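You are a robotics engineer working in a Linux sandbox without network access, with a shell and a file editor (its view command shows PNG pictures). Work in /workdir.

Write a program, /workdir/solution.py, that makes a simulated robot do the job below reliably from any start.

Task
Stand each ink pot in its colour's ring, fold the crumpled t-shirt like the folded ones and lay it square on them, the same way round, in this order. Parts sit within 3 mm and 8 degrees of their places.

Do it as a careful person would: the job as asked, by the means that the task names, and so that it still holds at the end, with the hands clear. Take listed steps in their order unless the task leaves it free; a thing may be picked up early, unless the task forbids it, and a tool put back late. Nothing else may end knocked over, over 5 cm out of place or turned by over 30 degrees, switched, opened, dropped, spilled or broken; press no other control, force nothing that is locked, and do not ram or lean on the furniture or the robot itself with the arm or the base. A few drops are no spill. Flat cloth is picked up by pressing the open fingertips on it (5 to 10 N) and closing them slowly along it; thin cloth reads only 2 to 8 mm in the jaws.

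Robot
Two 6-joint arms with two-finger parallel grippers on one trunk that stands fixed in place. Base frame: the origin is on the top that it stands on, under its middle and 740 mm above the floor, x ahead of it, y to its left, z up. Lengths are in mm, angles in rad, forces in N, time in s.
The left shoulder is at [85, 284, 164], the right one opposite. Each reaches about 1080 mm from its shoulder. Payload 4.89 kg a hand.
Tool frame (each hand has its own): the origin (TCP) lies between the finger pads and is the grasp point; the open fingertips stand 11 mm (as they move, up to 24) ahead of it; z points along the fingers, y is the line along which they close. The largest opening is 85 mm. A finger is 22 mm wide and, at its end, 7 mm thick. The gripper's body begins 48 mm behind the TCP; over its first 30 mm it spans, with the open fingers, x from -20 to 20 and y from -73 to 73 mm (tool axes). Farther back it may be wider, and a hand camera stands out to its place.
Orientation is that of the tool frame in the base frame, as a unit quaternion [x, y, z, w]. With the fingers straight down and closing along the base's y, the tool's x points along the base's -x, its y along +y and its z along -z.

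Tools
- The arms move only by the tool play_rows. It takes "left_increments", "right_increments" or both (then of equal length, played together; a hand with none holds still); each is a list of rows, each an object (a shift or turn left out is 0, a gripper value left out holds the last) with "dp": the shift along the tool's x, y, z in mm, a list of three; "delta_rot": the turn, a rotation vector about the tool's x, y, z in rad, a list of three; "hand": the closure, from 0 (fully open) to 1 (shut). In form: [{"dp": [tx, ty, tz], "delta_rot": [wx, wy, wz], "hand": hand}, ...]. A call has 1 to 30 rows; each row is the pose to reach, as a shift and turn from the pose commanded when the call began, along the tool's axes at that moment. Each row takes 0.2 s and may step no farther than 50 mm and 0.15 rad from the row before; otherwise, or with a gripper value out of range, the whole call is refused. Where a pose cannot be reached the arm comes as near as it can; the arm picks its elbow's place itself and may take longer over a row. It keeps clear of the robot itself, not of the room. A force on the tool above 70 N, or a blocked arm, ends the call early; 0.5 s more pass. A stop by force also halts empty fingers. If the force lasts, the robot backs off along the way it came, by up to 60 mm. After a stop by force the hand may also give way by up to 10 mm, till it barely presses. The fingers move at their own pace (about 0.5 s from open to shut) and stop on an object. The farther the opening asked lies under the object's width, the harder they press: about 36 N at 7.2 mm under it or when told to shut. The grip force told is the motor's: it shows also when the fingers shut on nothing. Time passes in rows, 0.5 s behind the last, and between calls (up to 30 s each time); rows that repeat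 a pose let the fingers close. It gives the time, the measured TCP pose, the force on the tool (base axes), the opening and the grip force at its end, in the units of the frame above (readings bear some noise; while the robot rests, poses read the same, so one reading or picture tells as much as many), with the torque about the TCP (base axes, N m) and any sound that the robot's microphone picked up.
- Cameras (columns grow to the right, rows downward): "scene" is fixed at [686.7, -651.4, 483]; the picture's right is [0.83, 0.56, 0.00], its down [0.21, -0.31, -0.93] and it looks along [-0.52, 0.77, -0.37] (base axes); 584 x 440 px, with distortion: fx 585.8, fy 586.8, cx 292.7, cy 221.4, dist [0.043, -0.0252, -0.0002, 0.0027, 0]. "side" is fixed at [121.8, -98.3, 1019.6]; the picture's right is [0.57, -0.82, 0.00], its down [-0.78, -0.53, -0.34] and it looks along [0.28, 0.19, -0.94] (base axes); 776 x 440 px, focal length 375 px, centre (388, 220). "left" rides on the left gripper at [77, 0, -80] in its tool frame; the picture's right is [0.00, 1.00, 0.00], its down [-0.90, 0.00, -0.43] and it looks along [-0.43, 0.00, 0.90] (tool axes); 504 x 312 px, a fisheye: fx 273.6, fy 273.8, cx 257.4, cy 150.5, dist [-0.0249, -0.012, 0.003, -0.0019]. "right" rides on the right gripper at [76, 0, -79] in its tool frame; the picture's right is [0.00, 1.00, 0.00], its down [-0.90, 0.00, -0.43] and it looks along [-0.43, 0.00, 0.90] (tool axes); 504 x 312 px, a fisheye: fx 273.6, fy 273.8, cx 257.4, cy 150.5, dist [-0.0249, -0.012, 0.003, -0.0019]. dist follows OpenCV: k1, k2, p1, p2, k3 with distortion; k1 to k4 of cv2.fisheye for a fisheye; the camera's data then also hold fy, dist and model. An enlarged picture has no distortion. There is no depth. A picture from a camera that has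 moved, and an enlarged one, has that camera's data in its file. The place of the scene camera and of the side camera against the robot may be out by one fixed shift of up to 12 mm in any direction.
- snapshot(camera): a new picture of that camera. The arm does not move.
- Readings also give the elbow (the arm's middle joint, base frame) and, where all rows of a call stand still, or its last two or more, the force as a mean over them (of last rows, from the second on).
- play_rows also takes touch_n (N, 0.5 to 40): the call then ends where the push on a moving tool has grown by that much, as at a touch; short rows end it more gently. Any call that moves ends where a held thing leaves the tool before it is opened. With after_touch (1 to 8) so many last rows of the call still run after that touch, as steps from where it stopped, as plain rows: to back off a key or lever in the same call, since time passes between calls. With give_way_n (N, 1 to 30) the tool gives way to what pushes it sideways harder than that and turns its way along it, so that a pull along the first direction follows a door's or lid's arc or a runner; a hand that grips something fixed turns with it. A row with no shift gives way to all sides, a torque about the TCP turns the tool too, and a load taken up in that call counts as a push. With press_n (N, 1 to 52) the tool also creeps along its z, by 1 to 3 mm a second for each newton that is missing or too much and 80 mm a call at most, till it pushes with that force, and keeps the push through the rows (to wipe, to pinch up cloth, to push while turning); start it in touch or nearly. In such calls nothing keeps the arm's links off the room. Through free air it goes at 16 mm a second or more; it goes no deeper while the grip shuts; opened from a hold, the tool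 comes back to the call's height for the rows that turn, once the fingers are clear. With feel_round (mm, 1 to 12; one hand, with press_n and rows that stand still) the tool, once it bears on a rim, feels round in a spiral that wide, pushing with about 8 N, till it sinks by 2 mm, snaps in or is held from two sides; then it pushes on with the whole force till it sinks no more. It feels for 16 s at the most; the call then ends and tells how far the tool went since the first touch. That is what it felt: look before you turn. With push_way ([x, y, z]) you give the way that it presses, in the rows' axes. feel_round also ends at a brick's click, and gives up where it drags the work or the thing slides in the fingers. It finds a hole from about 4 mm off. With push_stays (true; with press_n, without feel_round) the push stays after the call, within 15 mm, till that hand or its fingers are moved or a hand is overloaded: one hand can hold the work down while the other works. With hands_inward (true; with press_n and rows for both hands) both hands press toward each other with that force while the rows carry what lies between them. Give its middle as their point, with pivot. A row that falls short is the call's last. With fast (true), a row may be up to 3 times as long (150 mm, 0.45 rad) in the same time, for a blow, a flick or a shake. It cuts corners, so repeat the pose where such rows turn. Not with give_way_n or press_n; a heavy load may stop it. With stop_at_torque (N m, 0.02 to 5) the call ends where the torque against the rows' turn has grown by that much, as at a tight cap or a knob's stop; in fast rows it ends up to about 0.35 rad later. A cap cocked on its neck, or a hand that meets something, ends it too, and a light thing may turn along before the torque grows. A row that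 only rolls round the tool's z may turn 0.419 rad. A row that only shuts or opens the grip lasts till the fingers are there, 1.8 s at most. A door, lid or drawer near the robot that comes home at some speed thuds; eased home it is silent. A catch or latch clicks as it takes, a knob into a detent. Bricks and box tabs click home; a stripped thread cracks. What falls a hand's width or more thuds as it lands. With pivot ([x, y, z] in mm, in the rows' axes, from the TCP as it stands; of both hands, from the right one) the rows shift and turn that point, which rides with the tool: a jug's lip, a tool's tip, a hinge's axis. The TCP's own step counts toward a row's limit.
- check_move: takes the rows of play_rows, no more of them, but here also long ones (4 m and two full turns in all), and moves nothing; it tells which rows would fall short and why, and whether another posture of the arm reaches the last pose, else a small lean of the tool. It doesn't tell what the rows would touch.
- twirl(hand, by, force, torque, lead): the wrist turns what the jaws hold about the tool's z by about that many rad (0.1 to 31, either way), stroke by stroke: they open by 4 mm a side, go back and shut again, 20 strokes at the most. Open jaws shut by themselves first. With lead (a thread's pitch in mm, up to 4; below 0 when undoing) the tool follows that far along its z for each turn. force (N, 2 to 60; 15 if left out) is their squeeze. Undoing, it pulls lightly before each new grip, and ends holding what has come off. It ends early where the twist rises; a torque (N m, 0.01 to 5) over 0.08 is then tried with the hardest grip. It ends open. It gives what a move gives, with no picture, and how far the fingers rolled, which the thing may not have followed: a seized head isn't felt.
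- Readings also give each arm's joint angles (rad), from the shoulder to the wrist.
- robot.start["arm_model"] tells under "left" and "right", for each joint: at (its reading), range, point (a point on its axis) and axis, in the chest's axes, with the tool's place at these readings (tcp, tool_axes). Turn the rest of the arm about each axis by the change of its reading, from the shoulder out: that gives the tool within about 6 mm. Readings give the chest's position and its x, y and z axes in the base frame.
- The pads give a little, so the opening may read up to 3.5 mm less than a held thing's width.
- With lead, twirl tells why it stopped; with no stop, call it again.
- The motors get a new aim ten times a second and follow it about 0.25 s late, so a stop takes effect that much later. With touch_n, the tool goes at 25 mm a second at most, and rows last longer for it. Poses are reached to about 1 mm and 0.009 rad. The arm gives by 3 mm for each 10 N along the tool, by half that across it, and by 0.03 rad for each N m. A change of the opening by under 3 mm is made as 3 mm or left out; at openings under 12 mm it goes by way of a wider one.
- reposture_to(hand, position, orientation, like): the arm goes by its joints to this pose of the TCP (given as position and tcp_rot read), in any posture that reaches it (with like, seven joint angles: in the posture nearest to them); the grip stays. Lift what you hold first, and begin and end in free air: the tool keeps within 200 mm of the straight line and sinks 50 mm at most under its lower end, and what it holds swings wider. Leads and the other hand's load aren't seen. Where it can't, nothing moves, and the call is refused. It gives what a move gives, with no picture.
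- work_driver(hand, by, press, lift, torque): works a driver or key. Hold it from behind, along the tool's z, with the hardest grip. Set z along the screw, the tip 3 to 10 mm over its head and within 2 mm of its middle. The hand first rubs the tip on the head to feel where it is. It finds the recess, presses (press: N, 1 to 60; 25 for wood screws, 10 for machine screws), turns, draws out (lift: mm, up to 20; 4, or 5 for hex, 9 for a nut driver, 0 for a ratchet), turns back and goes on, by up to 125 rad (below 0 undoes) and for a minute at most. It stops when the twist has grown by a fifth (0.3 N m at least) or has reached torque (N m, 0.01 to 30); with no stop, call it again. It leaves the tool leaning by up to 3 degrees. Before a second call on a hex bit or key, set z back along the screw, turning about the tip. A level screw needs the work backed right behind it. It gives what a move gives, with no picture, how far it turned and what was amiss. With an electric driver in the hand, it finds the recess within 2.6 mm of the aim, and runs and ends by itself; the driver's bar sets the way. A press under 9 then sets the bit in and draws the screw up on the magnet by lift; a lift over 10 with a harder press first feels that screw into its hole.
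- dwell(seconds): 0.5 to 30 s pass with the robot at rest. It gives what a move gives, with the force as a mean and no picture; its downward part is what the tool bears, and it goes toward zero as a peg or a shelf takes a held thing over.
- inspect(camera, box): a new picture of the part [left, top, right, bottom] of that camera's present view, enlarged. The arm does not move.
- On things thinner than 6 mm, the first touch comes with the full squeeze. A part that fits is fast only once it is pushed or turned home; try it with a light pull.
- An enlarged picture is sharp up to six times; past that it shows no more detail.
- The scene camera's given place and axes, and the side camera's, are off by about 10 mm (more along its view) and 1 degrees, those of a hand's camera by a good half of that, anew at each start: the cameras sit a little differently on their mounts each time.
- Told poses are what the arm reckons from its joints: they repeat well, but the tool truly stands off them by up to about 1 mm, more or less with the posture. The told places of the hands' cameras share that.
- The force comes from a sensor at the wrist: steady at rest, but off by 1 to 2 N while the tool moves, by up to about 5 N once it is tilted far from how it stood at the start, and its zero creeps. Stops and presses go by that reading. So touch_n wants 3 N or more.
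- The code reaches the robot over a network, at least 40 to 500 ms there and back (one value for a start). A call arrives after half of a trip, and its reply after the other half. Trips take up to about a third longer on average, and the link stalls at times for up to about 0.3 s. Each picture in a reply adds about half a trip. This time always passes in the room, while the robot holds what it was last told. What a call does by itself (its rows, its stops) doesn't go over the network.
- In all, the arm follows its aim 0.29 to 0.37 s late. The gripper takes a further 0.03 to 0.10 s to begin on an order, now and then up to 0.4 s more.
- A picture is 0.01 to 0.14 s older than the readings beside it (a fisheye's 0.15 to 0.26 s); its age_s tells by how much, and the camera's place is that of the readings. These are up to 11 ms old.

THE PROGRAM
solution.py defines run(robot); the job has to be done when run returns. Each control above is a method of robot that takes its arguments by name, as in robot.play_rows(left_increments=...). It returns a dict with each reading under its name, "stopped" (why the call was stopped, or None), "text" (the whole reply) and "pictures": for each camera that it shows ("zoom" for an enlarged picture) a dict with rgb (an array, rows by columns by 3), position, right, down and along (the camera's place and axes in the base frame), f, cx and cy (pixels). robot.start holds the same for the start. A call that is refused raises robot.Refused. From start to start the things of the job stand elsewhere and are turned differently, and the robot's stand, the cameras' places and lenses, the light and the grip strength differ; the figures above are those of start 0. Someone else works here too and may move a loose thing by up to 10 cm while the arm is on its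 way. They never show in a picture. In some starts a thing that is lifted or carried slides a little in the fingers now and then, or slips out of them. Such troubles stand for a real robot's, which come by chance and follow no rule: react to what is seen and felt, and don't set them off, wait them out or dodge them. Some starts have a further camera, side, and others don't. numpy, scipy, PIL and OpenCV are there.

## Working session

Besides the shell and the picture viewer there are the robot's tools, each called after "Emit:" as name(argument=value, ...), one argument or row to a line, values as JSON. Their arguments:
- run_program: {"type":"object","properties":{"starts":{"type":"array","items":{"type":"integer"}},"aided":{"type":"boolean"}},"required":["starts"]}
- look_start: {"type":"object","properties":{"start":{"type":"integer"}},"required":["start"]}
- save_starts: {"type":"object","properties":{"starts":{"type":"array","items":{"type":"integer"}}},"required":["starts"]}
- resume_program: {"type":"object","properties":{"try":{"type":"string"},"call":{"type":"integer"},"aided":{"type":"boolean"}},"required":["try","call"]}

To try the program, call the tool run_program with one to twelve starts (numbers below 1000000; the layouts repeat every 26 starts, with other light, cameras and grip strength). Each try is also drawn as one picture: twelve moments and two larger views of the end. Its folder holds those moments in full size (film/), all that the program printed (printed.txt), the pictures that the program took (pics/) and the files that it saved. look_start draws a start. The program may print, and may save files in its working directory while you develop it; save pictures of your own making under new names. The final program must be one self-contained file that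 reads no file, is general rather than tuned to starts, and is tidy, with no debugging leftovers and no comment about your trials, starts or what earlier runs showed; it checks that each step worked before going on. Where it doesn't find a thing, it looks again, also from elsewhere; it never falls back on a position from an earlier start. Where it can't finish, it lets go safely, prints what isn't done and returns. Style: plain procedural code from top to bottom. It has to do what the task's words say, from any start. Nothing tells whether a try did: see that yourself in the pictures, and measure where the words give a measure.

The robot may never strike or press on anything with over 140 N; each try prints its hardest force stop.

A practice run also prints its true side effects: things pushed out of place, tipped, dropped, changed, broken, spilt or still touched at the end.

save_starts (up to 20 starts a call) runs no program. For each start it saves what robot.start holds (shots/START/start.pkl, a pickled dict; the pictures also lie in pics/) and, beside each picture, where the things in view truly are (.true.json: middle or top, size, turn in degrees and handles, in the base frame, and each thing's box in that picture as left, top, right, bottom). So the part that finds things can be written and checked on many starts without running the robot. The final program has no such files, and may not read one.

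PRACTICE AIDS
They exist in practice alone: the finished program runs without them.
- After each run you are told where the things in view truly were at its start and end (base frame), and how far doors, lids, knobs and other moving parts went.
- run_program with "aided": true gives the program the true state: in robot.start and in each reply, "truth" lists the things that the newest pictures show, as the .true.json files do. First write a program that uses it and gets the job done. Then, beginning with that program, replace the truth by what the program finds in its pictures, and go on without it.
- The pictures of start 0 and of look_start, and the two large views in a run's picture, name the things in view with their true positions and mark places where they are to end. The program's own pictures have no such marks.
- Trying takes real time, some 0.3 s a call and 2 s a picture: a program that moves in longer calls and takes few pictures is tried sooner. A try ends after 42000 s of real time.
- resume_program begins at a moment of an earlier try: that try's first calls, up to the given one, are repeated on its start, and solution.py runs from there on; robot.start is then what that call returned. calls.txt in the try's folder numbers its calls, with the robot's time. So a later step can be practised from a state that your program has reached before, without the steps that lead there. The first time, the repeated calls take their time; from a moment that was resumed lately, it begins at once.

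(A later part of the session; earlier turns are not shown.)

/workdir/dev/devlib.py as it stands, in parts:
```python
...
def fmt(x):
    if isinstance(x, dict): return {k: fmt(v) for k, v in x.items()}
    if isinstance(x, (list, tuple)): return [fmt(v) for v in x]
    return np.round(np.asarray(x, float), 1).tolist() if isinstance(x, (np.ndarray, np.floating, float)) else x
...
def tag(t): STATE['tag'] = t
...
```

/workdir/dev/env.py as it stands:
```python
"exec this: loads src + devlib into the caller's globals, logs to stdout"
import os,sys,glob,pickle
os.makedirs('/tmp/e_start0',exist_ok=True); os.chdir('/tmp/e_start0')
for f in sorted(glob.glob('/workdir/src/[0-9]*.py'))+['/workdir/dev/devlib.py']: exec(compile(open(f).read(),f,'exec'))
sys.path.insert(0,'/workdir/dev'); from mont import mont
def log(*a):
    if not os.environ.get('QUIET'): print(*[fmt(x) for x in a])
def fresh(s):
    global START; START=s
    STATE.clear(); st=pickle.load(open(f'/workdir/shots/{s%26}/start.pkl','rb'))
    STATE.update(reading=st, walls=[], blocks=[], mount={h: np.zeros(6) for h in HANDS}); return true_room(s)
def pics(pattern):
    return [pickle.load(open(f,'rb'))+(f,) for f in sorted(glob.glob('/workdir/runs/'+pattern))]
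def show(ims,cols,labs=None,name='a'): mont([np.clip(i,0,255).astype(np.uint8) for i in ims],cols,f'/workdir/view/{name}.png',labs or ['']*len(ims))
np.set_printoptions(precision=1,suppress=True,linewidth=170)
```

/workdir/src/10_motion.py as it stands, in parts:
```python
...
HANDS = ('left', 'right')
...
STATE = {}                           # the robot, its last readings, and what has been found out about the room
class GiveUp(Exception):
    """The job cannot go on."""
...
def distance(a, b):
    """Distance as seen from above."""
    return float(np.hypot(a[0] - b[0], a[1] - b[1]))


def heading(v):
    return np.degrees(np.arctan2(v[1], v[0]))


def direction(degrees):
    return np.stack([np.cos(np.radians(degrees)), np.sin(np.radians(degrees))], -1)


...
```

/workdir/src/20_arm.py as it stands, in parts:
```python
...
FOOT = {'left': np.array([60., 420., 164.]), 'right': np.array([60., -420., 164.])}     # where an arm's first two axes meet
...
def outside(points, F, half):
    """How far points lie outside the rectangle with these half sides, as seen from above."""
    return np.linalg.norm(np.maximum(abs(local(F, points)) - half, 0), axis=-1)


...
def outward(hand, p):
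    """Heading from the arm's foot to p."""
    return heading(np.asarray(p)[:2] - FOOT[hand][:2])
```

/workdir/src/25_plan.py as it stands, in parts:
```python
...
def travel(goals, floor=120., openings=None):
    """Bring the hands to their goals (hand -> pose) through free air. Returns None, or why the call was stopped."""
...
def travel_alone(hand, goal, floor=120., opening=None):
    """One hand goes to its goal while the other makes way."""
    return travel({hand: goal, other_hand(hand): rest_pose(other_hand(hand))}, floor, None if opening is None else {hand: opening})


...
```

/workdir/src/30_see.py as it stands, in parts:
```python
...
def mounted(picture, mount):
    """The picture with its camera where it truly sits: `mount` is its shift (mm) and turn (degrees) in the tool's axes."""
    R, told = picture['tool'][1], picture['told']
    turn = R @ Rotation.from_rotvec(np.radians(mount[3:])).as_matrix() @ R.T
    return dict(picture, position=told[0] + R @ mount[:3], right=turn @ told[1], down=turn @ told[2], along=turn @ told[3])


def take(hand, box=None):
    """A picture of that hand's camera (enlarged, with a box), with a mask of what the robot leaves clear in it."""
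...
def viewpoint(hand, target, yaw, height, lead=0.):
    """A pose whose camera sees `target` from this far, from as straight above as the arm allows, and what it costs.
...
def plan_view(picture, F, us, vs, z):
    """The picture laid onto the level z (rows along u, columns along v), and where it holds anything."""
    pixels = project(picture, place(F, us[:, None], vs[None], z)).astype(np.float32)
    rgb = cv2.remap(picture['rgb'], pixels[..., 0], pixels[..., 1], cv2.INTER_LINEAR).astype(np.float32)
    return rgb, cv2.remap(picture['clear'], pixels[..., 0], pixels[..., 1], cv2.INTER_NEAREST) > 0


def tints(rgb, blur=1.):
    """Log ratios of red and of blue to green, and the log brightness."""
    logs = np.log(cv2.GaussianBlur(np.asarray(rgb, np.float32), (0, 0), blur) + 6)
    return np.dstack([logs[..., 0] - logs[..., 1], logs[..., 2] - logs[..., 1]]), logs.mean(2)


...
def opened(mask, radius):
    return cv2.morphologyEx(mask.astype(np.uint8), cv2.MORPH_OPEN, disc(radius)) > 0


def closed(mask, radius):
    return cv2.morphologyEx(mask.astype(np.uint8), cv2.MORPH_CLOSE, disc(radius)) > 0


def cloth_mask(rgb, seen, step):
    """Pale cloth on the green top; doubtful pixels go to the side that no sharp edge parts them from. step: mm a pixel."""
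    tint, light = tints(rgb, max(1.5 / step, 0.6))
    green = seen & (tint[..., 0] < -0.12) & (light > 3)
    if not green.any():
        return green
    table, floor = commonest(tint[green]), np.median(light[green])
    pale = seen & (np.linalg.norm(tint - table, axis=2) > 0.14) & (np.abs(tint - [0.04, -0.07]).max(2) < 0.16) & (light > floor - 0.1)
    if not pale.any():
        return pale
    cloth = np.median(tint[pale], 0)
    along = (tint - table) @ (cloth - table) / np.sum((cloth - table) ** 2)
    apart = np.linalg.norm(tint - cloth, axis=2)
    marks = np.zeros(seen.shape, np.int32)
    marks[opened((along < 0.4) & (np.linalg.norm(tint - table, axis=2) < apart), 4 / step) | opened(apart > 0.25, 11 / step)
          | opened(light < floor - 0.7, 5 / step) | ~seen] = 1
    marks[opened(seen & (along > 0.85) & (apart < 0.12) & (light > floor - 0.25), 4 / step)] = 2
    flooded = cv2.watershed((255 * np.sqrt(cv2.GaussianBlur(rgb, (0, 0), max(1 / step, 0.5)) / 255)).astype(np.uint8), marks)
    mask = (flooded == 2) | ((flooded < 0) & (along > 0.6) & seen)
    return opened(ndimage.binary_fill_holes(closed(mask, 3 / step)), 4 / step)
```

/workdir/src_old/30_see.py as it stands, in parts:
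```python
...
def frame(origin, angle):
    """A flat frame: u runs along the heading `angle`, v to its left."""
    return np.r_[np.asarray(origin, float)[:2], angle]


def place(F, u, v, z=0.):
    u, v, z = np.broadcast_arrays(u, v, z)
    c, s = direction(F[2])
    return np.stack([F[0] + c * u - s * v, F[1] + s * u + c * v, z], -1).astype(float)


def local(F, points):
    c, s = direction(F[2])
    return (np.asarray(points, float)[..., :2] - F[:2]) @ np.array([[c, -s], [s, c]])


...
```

View /workdir/view/a.png

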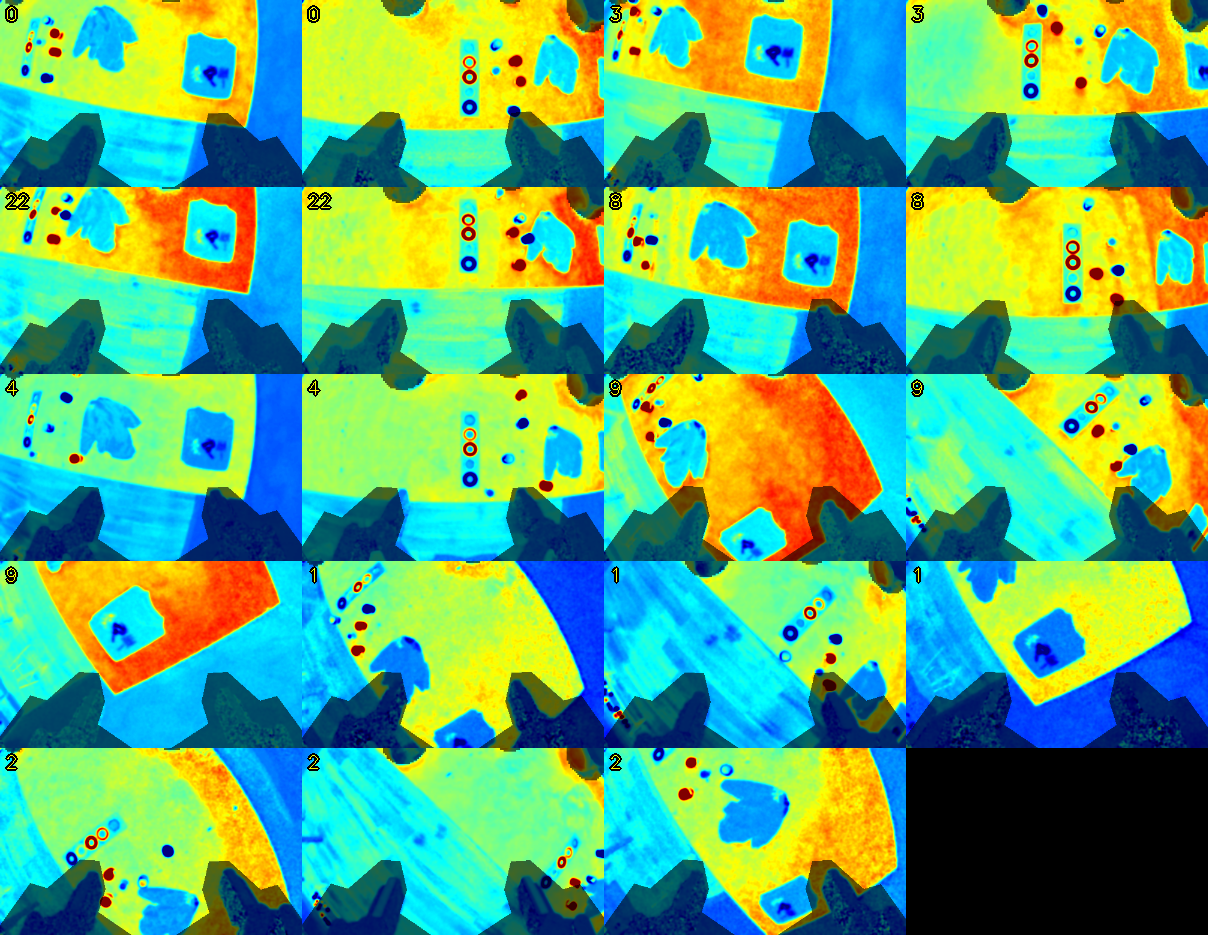

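```bash
cd /workdir; cat > src/40_room.py <<'EOF'


# ---------------------------------------------------------------- the table and what is on it

BASE = frame((0, 0), 0)
CELL = 4.
MAP_X, MAP_Y = np.arange(-400, 1400, CELL), np.arange(-1000, 1200, CELL)
MAP = place(BASE, MAP_X[:, None], MAP_Y[None])[..., :2]
RACK_HALF = np.array([140., 32.])
SILL = 70.                           # kept clear of a wall behind the arms, for what may stick out of it


def overview(pictures):
    """A map from several pictures: where the bare top shows, what was seen at all, and how much redder than blue it is."""
    bare, warmth, nearest = np.zeros(MAP.shape[:2], bool), np.zeros(MAP.shape[:2]), np.full(MAP.shape[:2], 1000.)
    for picture in pictures:
        rgb, seen = plan_view(picture, BASE, MAP_X, MAP_Y, 5.)
        tint, _ = tints(rgb, 0.8)
        away = np.linalg.norm(MAP - picture['position'][:2], axis=2)
        better = ndimage.binary_erosion(seen, iterations=3) & (away < nearest)
        bare[better], warmth[better], nearest[better] = bare_mask(tint, seen)[better], (tint[..., 0] - tint[..., 1])[better], away[better]
    return bare, nearest < 1000, warmth


def find_edges(bare, seen, warmth):
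    """The top's straight edges as (outward normal, distance from the origin), and those of them at which a wall rises."""
    labels, count = ndimage.label(opened(bare, 3))
    top = np.isin(labels, 1 + np.nonzero(np.bincount(labels.ravel())[1:] * CELL ** 2 > 250 ** 2)[0])
    if not top.any():
        return [], []
    outer = MAP[top & ~ndimage.binary_erosion(top)]
    rim = MAP[top & ndimage.binary_dilation(seen & ~top) & ndimage.binary_erosion(seen, iterations=5)]
    normals = direction(np.arange(0, 360, 0.5))
    limits = np.percentile(outer @ normals.T, 99, axis=0)
    support = (abs(rim @ normals.T - limits) < 10).sum(0).reshape(4, -1)
    best = support.sum(0).argmax()
    edges, walls = [], []
    for k in np.nonzero(support[:, best] * CELL > 200)[0] * support.shape[1] + best:
        along = rim @ normals[k]
        edges.append((normals[k], np.median(along[abs(along - limits[k]) < 14])))
        beyond = seen & (abs(MAP @ normals[k] - edges[-1][1] - 90) < 60)
        if not beyond.any() or np.median(warmth[beyond]) < 0.35:
            walls.append((normals[k], edges[-1][1] - SILL * (normals[k][0] < -0.3)))
    return edges, walls


def on_table(points):
    """How far these points are inside the top's edges."""
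    points = np.asarray(points)[..., :2]
    return np.min([limit - points @ normal for normal, limit in STATE['edges']] + [np.full(points.shape[:-1], 1000.)], axis=0)


def find_rack(things, bare):
    """The frame of the long block that has bare top along both of its sides."""
    offsets = place(BASE, *np.meshgrid(*[np.arange(-44, 45) * CELL] * 2, indexing='ij'))
    best = 0.62, None
    for angle in range(0, 180, 4):
        q = abs(local(frame((0, 0), angle), offsets))
        body, sides = (q < RACK_HALF - 6).all(2), (q < RACK_HALF + 26).all(2) & (q > RACK_HALF + 10).any(2)
        score = np.minimum(*[cv2.filter2D(mask.astype(np.float32), -1, (part / part.sum()).astype(np.float32)) for mask, part in ((things, body), (bare, sides))])
        if score.max() > best[0]:
            best = score.max(), frame(MAP.reshape(-1, 2)[score.argmax()], angle)
    log('rack', best)  # DEV
    return best[1]


def find_garments(things, seen):
    """The large patches on the top, the squarest first: middle, and whether all of it was in view."""
    labels, count = ndimage.label(opened(things, 6))
    patches = []
    for k in range(1, count + 1):
        points = MAP[labels == k]
        if len(points) * CELL ** 2 > 110 ** 2:
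            border = ndimage.binary_dilation(labels == k, iterations=3) & (labels != k)
            fill = len(points) * CELL ** 2 / np.prod(np.add(cv2.minAreaRect(points.astype(np.float32))[1], CELL))
            patches.append((-fill, *points.mean(0), seen[border].mean() > 0.9, len(points) * CELL ** 2 / 100))
    log('patches', patches)  # DEV
    return [(np.array([x, y]), whole) for _, x, y, whole, _ in sorted(patches)]


def read_overview(pictures):
    """Note the edges and walls; returns the rack's frame and the garments."""
    bare, seen, warmth = overview(pictures)
    STATE['edges'], walls = find_edges(bare, seen, warmth)
    STATE['walls'] = STATE['walls'][:1] + walls
    things = seen & ~bare & (on_table(MAP) > 12)
    rack = find_rack(closed(things, 3) | ndimage.binary_fill_holes(things), bare)
    if rack is not None:
        things &= outside(MAP, rack, RACK_HALF) > 15
    return rack, find_garments(things, seen)


def survey():
    """Look the top over, from further places while something is missing. Returns the pictures, the rack, the heap and the pile."""
    tag('survey')  # DEV
    views = {hand: viewpoint(hand, target, 0, 590)[1] for hand, target in (('left', (370, 400)), ('right', (340, -180)))}
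    travel(views)
    pictures = [take(hand) for hand in HANDS]
    further = [(800, 550), (650, 50), (250, 650), (350, -550)]
    for attempt in range(6):
        rack, garments = read_overview(pictures)
        log('edges', [(heading(n), d) for n, d in STATE['edges']], 'walls', [(heading(n), d) for n, d in STATE['walls']])  # DEV
        if rack is not None and len(garments) == 2 and all(whole for _, whole in garments):
            return pictures, rack, garments[1][0], garments[0][0]
        cut = [middle for middle, whole in garments if not whole and attempt < 2]
        target = cut[0] if cut else further.pop(0) if further else None
        if target is None:
            break
        hand = min(HANDS, key=lambda hand: distance(target, FOOT[hand]))
        cost, view = viewpoint(hand, target, outward(hand, target), 560, 8)
        if cost < 100:
            travel_alone(hand, view)
            pictures.append(take(hand))
    raise GiveUp('the rack, the t-shirt or the pile was not found')
EOF
python3 - <<'EOF'
s=open('/workdir/src/30_see.py').read()
a=s.index('def cloth_mask(')
s=s[:a]+'''def bare_mask(tint, seen):
    """Where the green top shows."""
    green = -tint.mean(2)
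    likely = seen & (tint[..., 0] < 0.05) & (green > 0.06)
    return seen & (tint[..., 0] < 0.08) & (green > (np.median(green[likely]) / 2 if likely.any() else 1))


'''+s[a:]
open('/workdir/src/30_see.py','w').write(s)
EOF
cat > /tmp/a.py <<'EOF'
exec(open('/workdir/dev/env.py').read())
ims=[];labs=[]
for s in (0,3,22,8,4,9,1,2):
    T=fresh(s); print('---',s,'true walls',fmt([(heading(n),d) for n,d in STATE['walls']]),'front',fmt(place(T,570,0)[:2]@direction(T[2])), 'rack',place(T,377,-175))
    P=[p for p,r,t,f in pics(f'029_start{s}/my/*survey.pkl')]
    t0=time.time(); rack,G=read_overview(P[:3]); print(round(time.time()-t0,1)); log([(heading(n),d) for n,d in STATE['edges']], 'walls',[(heading(n),d) for n,d in STATE['walls']])
    bare,seen,w=overview(P[:3]); im=np.dstack([seen*100+(seen&~bare&(on_table(MAP)>12))*150,bare*200,(outside(MAP,rack,RACK_HALF)<1)*255 if rack is not None else 0*bare])
    ims.append(cv2.resize(im.astype(np.uint8),None,fx=.55,fy=.55)); labs.append(str(s))
show(ims,4,labs)
EOF
python3 /tmp/a.py
```

```text
--- 0 true walls [[180.0, 165.0], [-180.0, 165.0], [90.0, 825.0]] front 570.0 rack [ 377. -175.    0.]
rack [0.8, [276.0, 140.0, 156.0]]
patches [[-0.7, 328.0, 245.3, np.True_, 255.0], [-0.9, 351.6, 630.0, np.True_, 411.5]]
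1.3
[[0.0, 576.0], [90.0, 836.0]] walls [[180.0, 165.0], [90.0, 836.0]]
--- 3 true walls [[180.0, 165.0], [-180.0, 215.0], [90.0, 675.0]] front 520.0 rack [ 327. -325.    0.]
rack [0.8, [284.0, -8.0, 148.0]]
patches [[-0.9, 308.9, 465.7, np.True_, 388.2], [-0.7, 338.1, 89.1, np.True_, 211.5]]
1.3
[[0.0, 524.0], [90.0, 668.0]] walls [[180.0, 165.0], [90.0, 668.0]]
--- 22 true walls [[180.0, 165.0], [-180.0, 265.0], [90.0, 825.0]] front 470.0 rack [ 277. -175.    0.]
rack [0.8, [240.0, 112.0, 148.0]]
patches [[-0.8, 260.9, 625.3, np.True_, 386.9], [-0.7, 307.8, 207.4, np.True_, 245.4]]
1.3
[[89.5, 830.0], [-0.5, 475.9]] walls [[180.0, 165.0], [89.5, 830.0]]
--- 8 true walls [[180.0, 165.0], [-180.0, 165.0], [90.0, 825.0]] front 570.0 rack [ 377. -175.    0.]
rack [0.8, [312.0, 196.0, 168.0]]
patches [[-0.7, 354.1, 306.2, np.True_, 257.0], [-0.9, 357.1, 620.6, np.True_, 410.6]]
1.1
[[0.5, 575.1], [90.5, 819.8]] walls [[180.0, 165.0], [90.5, 819.8]]
--- 4 true walls [[180.0, 165.0], [-180.0, 165.0], [90.0, 825.0]] front 570.0 rack [ 377. -175.    0.]
rack [0.8, [356.0, 168.0, 172.0]]
patches [[-0.9, 348.1, 623.1, np.True_, 395.8], [-0.8, 383.8, 278.6, np.True_, 237.8]]
1.2
[[0.5, 562.4], [90.5, 817.7]] walls [[180.0, 165.0], [90.5, 817.7]]
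--- 9 true walls [[180.0, 165.0], [135.0, 315.0], [45.0, 1075.7]] front 420.0 rack [ 214. -107.    0.]
rack [0.9, [204.0, -96.0, 132.0]]
patches [[-0.7, 482.4, 134.7, np.True_, 396.0], [-0.9, 777.4, 467.9, np.True_, 395.5]]
1.2
[[45.0, 1086.1], [135.0, 374.8], [-45.0, 427.1]] walls [[180.0, 165.0], [45.0, 1086.1], [135.0, 304.8]]
--- 1 true walls [[180.0, 165.0], [135.0, 315.0], [45.0, 1176.1]] front 420.0 rack [285. -36.   0.]
rack [0.9, [280.0, -20.0, 132.0]]
patches [[-0.7, 591.9, 244.2, np.True_, 405.6], [-0.9, 839.8, 533.3, np.True_, 419.8]]
1.3
[[45.5, 1167.8], [135.5, 365.9], [-44.5, 420.0]] walls [[180.0, 165.0], [45.5, 1167.8], [135.5, 295.9]]
--- 2 true walls [[180.0, 165.0], [135.0, 315.0], [45.0, 1525.4]] front 420.0 rack [532. 211.   0.]
rack [0.8, [684.0, 532.0, 80.0]]
patches [[-0.8, 804.5, 529.3, np.True_, 263.4], [-0.8, 1112.5, 777.6, np.False_, 417.1]]
1.3
[[135.5, 368.3], [-44.5, 433.8]] walls [[180.0, 165.0], [135.5, 298.3]]
```

View /workdir/view/a.png

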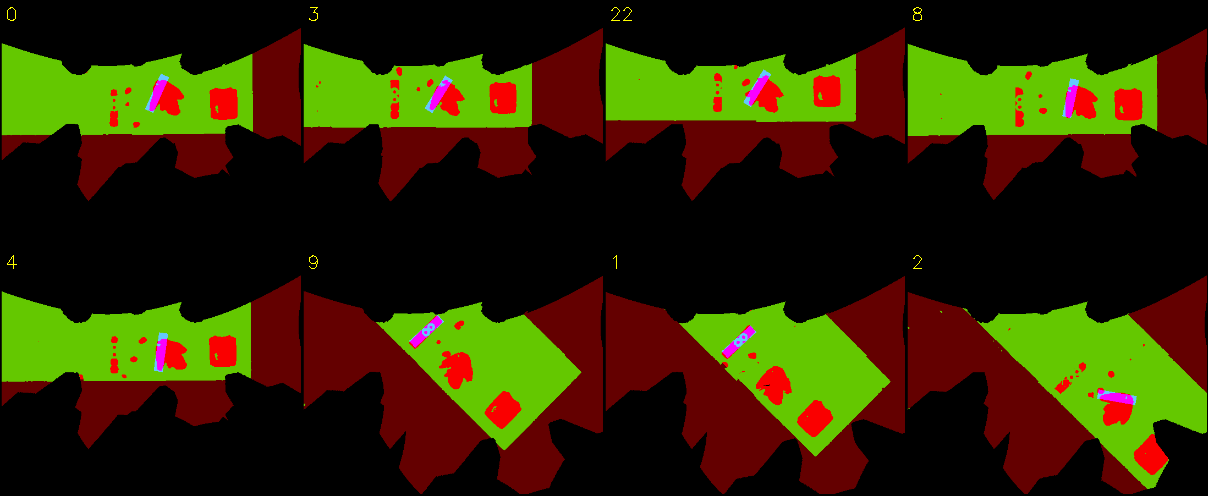

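```bash
cd /workdir; sed -i 's/for s in (0,3,22,8,4,9,1,2):/for s in eval(os.environ.get("S","(0,3,22,8,4,9,1,2)")):/' /tmp/b.py; R=1 S="(0,)" python3 /tmp/b.py 2>&1 | tail -22; cat > /tmp/c.py <<'EOF'
exec(open('/workdir/dev/env.py').read())
ims=[]
for s in (0,4):
    T=fresh(s)
    for p,r,t,f in pics(f'029_start{s}/my/*rack?.pkl'):
        rgb,seen=plan_view(p,T,np.arange(220,540,0.8),np.arange(-225,-125,0.8),19); ims.append(rgb*(0.5+0.5*seen[...,None]))
show(ims,12)
EOF
python3 /tmp/c.py
```

```text
   round [375.9, -174.1] grow -7.4 share 100.0
   round [431.7, -173.3] grow -5.4 share 100.0
   round [488.2, -172.4] grow -5.5 share 53.3
mount left [-0.1, 1.0, 6.6] [0.9, -3.5, 0.2] rms x10 1.1 [5, 4, 4]
   rack err [-0.4  0.7] 1.02 pitch [53.9 54.  53.8 54.1]
   round [277.2, -169.2] grow -25.1 share 100.0
   round [334.6, -162.1] grow -5.7 share 41.7
   round [380.6, -169.2] grow -23.9 share 100.0
   round [438.9, -162.1] grow -5.5 share 43.3
   round [484.8, -169.1] grow -24.7 share 100.0
   round [267.6, -177.0] grow -7.5 share 45.0
   round [317.0, -164.7] grow -7.5 share 40.0
   round [376.7, -166.3] grow 9.0 share 41.7
   round [422.1, -166.3] grow 9.5 share 45.0
   round [481.0, -176.5] grow -8.1 share 43.3
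   round [281.3, -174.6] grow -27.4 share 43.3
   round [322.4, -179.7] grow 3.0 share 36.7
   round [384.0, -170.3] grow 8.2 share 43.3
   round [437.7, -181.2] grow -13.3 share 46.7
   round [476.7, -181.5] grow -16.3 share 45.0
mount right [0.0, 0.0, 0.0] [0.0, 0.0, 0.0] rms x10 0.0 [3]
   rack err [3.9 5.8] 0.04 pitch [103.4 104.2]
```

View /workdir/view/a.png

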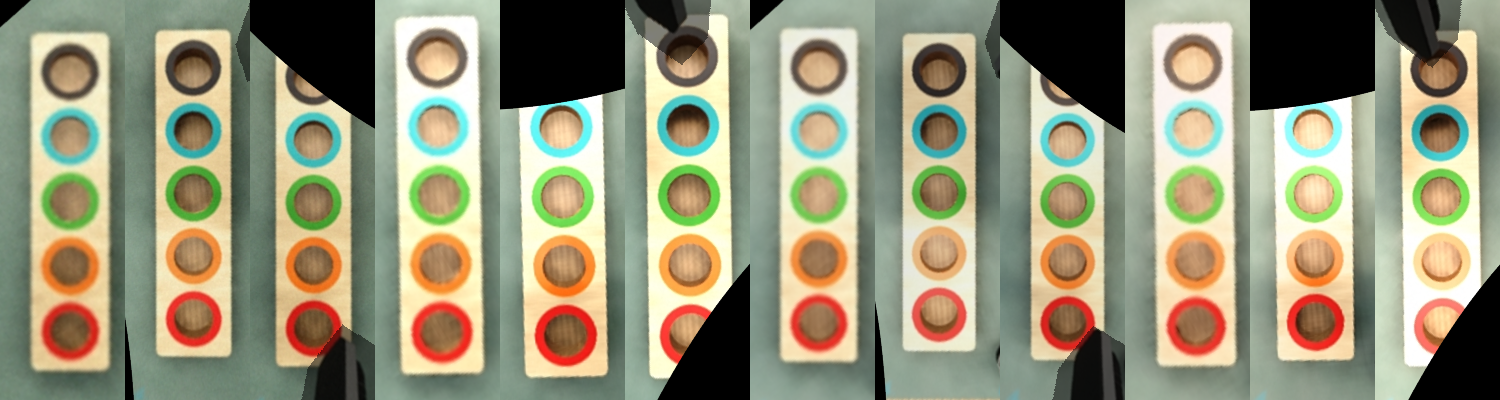

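```bash
cd /workdir; sed -i 's/RINGS, PITCH, RING, RACK_TOP = 5, 54.3, 25.3, 19./RINGS, PITCH, RING, RACK_TOP = 5, 54., 24., 19./' src/50_pots.py; sed -i 's/best = 0.62, None/best = 0.45, None/' src/40_room.py; sed -i 's/shifts\[:, None\], 2.), 4.)/shifts[:, None], 2.3), 4.)/' src/30_see.py
cat >> /tmp/b.py <<'EOF'
        for p,_ in sights:
            p=mounted(p,STATE['mount'][h])
            if os.environ.get('G'):
                _l=log; out=[]
                log=lambda *a: out.append(round(a[3]/10,1)); find_rings(p,rack,5); log=_l; print('      grow',fmt(out))
        STATE.setdefault('racks',{})[h]=rack
    pickle.dump((STATE['mount'],STATE['racks']),open(f'/workdir/runs/029_start{s}/mount.pkl','wb'))
EOF
G=1 python3 /tmp/b.py 2>&1 | grep -v "^patches\|^rack"
```

```text
--- 0
mount left [-0.1, 1.0, 6.6] [0.9, -3.5, 0.2] rms x10 1.1 [5, 4, 4]
   rack err [-0.4  0.7] 1.02 pitch [54.  54.  53.8 54.1]
      grow [-0.7, -0.8, -0.6, -0.3, -0.5]
      grow [0.0, -0.4, -0.3, -0.2, -0.3]
      grow [-0.2, -0.3, -0.2, -0.1, -0.2]
mount right [5.7, -2.3, -12.7] [-1.1, 4.7, -0.2] rms x10 0.6 [5, 5, 3]
   rack err [0.3 1.1] 0.09 pitch [53.8 53.7 53.5 53.9]
      grow [-0.8, -0.8, -0.7, -0.6, -1.0]
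      grow [-0.5, -0.6, -0.4, -0.3, -0.6]
      grow [-0.4, -0.5, -0.4, -0.4, -0.7]
--- 3
mount left [2.7, 2.6, -6.3] [-0.1, 0.1, -0.5] rms x10 0.7 [5, 4, 4]
   rack err [ 0.6 -0.8] -0.18 pitch [54.  53.9 53.8 54.2]
      grow [-0.8, -0.8, -0.6, -0.5, -0.8]
      grow [0.0, -0.5, -0.3, -0.3, -0.4]
      grow [0.0, -0.5, -0.3, -0.3, -0.4]
mount right [-1.1, -2.3, -1.8] [-3.3, -1.9, -1.1] rms x10 1.1 [5, 5, 5]
   rack err [-0.2 -0.8] 0.14 pitch [53.8 53.9 53.7 54.1]
      grow [-0.6, -0.6, -0.5, -0.4, -0.6]
      grow [-0.2, -0.3, -0.3, -0.3, -0.5]
      grow [-0.5, -0.5, -0.3, -0.2, -0.2]
--- 22
mount left [6.5, 1.8, 5.9] [-2.4, -0.1, -0.6] rms x10 0.5 [5, 4, 2]
   rack err [-0.3  0.8] 0.43 pitch [54.1 54.1 54.  54.3]
      grow [-0.8, -1.0, -0.8, -0.3, -0.7]
      grow [0.0, -0.5, -0.4, -0.1, -0.4]
      grow [-0.2, -0.4, -0.2, -0.0, -0.3]
mount right [0.9, 0.3, -0.5] [-2.1, -2.6, -0.6] rms x10 0.7 [5, 5, 4]
   rack err [-0.3  0.2] -0.22 pitch [54.1 54.  53.8 54.1]
      grow [-0.5, -0.7, -0.5, -0.2, -0.6]
      grow [-0.1, -0.4, -0.3, -0.1, -0.3]
      grow [0.5, -0.3, -0.2, -0.0, -0.2]
--- 8
mount left [-6.0, 2.5, 6.0] [-5.3, 0.4, -1.1] rms x10 0.7 [5, 4, 4]
   rack err [-0.1 -0.2] 0.15 pitch [53.8 54.  53.8 54.2]
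      grow [-1.1, -1.1, -0.8, -0.4, -1.0]
      grow [0.0, -0.4, -0.4, -0.1, -0.6]
      grow [-0.5, -0.7, -0.4, -0.2, -0.5]
mount right [2.9, 0.6, 5.3] [-1.8, -2.4, -0.5] rms x10 0.5 [5, 5, 4]
   rack err [0.  0.5] 0.4 pitch [54.1 54.  53.8 54.2]
      grow [-0.5, -0.6, -0.4, -0.3, -0.5]
      grow [-0.1, -0.3, -0.2, -0.1, -0.2]
      grow [-0.2, -0.4, -0.2, -0.2, -0.3]
--- 4
mount left [3.2, 1.6, -7.7] [3.8, -8.1, 1.0] rms x10 0.6 [5, 3, 4]
   rack err [-0.6  1.2] 0.74 pitch [53.8 53.8 53.6 54.1]
      grow [-0.6, -0.7, -0.5, -0.3, -0.5]
      grow [0.0, -0.5, -0.3, -0.2, -0.3]
      grow [-0.2, -0.4, -0.4, -0.3, -0.4]
mount right [5.7, -4.2, -18.2] [0.1, -0.4, -0.0] rms x10 0.6 [5, 4, 1]
   rack err [0.5 1.1] -0.03 pitch [53.8 53.8 53.7 53.9]
      grow [-0.7, -0.7, -0.5, -0.4, -0.8]
      grow [-0.4, -0.5, -0.4, -0.2, -0.4]
      grow [-0.2, -0.5, -0.3, -0.2, -0.5]
--- 9
mount left [2.6, -3.2, 1.9] [-0.6, 7.8, 1.2] rms x10 0.6 [5, 4, 4]
   rack err [-0.8 -0.4] 0.01 pitch [-54.  -53.7 -53.9 -53.9]
      grow [-0.6, -0.4, -0.5, -0.6, -0.4]
      grow [-0.3, -0.2, -0.3, -0.4, -0.3]
      grow [-0.3, -0.2, -0.3, -0.4, -0.3]
mount right [5.0, -1.8, -7.0] [3.5, -2.4, 0.8] rms x10 0.7 [5, 4, 4]
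   rack err [-0.4  0.2] -0.2 pitch [-54.2 -53.5 -53.8 -53.9]
      grow [-0.8, -0.5, -0.6, -0.8, -0.7]
      grow [0.0, -0.5, -0.4, -0.4, -0.3]
      grow [-0.5, -0.3, -0.3, -0.5, -0.5]
--- 1
mount left [5.8, 0.2, -11.0] [2.6, -0.4, 0.6] rms x10 0.9 [3, 5, 4]
   rack err [ 0.8 -0.2] 0.25 pitch [-53.6 -53.4 -53.4 -53.5]
      grow [-1.0, -0.5, -0.7, -0.8, -0.7]
      grow [-0.7, -0.4, -0.5, -0.6, -0.5]
      grow [-0.8, -0.5, -0.6, -0.6, -0.3]
mount right [5.6, -4.3, 6.8] [2.6, -2.8, 0.6] rms x10 0.9 [5, 4, 4]
   rack err [ 0.8 -0.6] 0.19 pitch [-54.2 -53.6 -53.8 -53.8]
      grow [-0.8, -0.4, -0.6, -0.8, -0.6]
      grow [0.0, -0.4, -0.3, -0.3, -0.2]
      grow [-0.4, -0.2, -0.3, -0.5, -0.3]
--- 2
mount left [-2.3, -6.2, 3.6] [-8.8, 2.7, -1.5] rms x10 0.8 [5, 5, 4]
   rack err [-0.6  0.2] 0.33 pitch [-54.2 -53.9 -54.  -54.1]
      grow [-0.8, -0.3, -0.5, -0.7, -0.5]
      grow [-0.5, -0.2, -0.2, -0.3, -0.1]
      grow [-0.3, -0.1, -0.3, -0.4, -0.3]
mount right [4.1, -1.3, 5.1] [0.0, -2.6, 0.3] rms x10 0.4 [5, 4, 4]
   rack err [-0.1  0.9] 1.02 pitch [-54.2 -53.8 -54.  -53.9]
      grow [-0.6, -0.3, -0.5, -0.6, -0.5]
      grow [0.0, -0.2, -0.2, -0.2, -0.1]
      grow [-0.4, -0.1, -0.2, -0.3, 0.0]
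```

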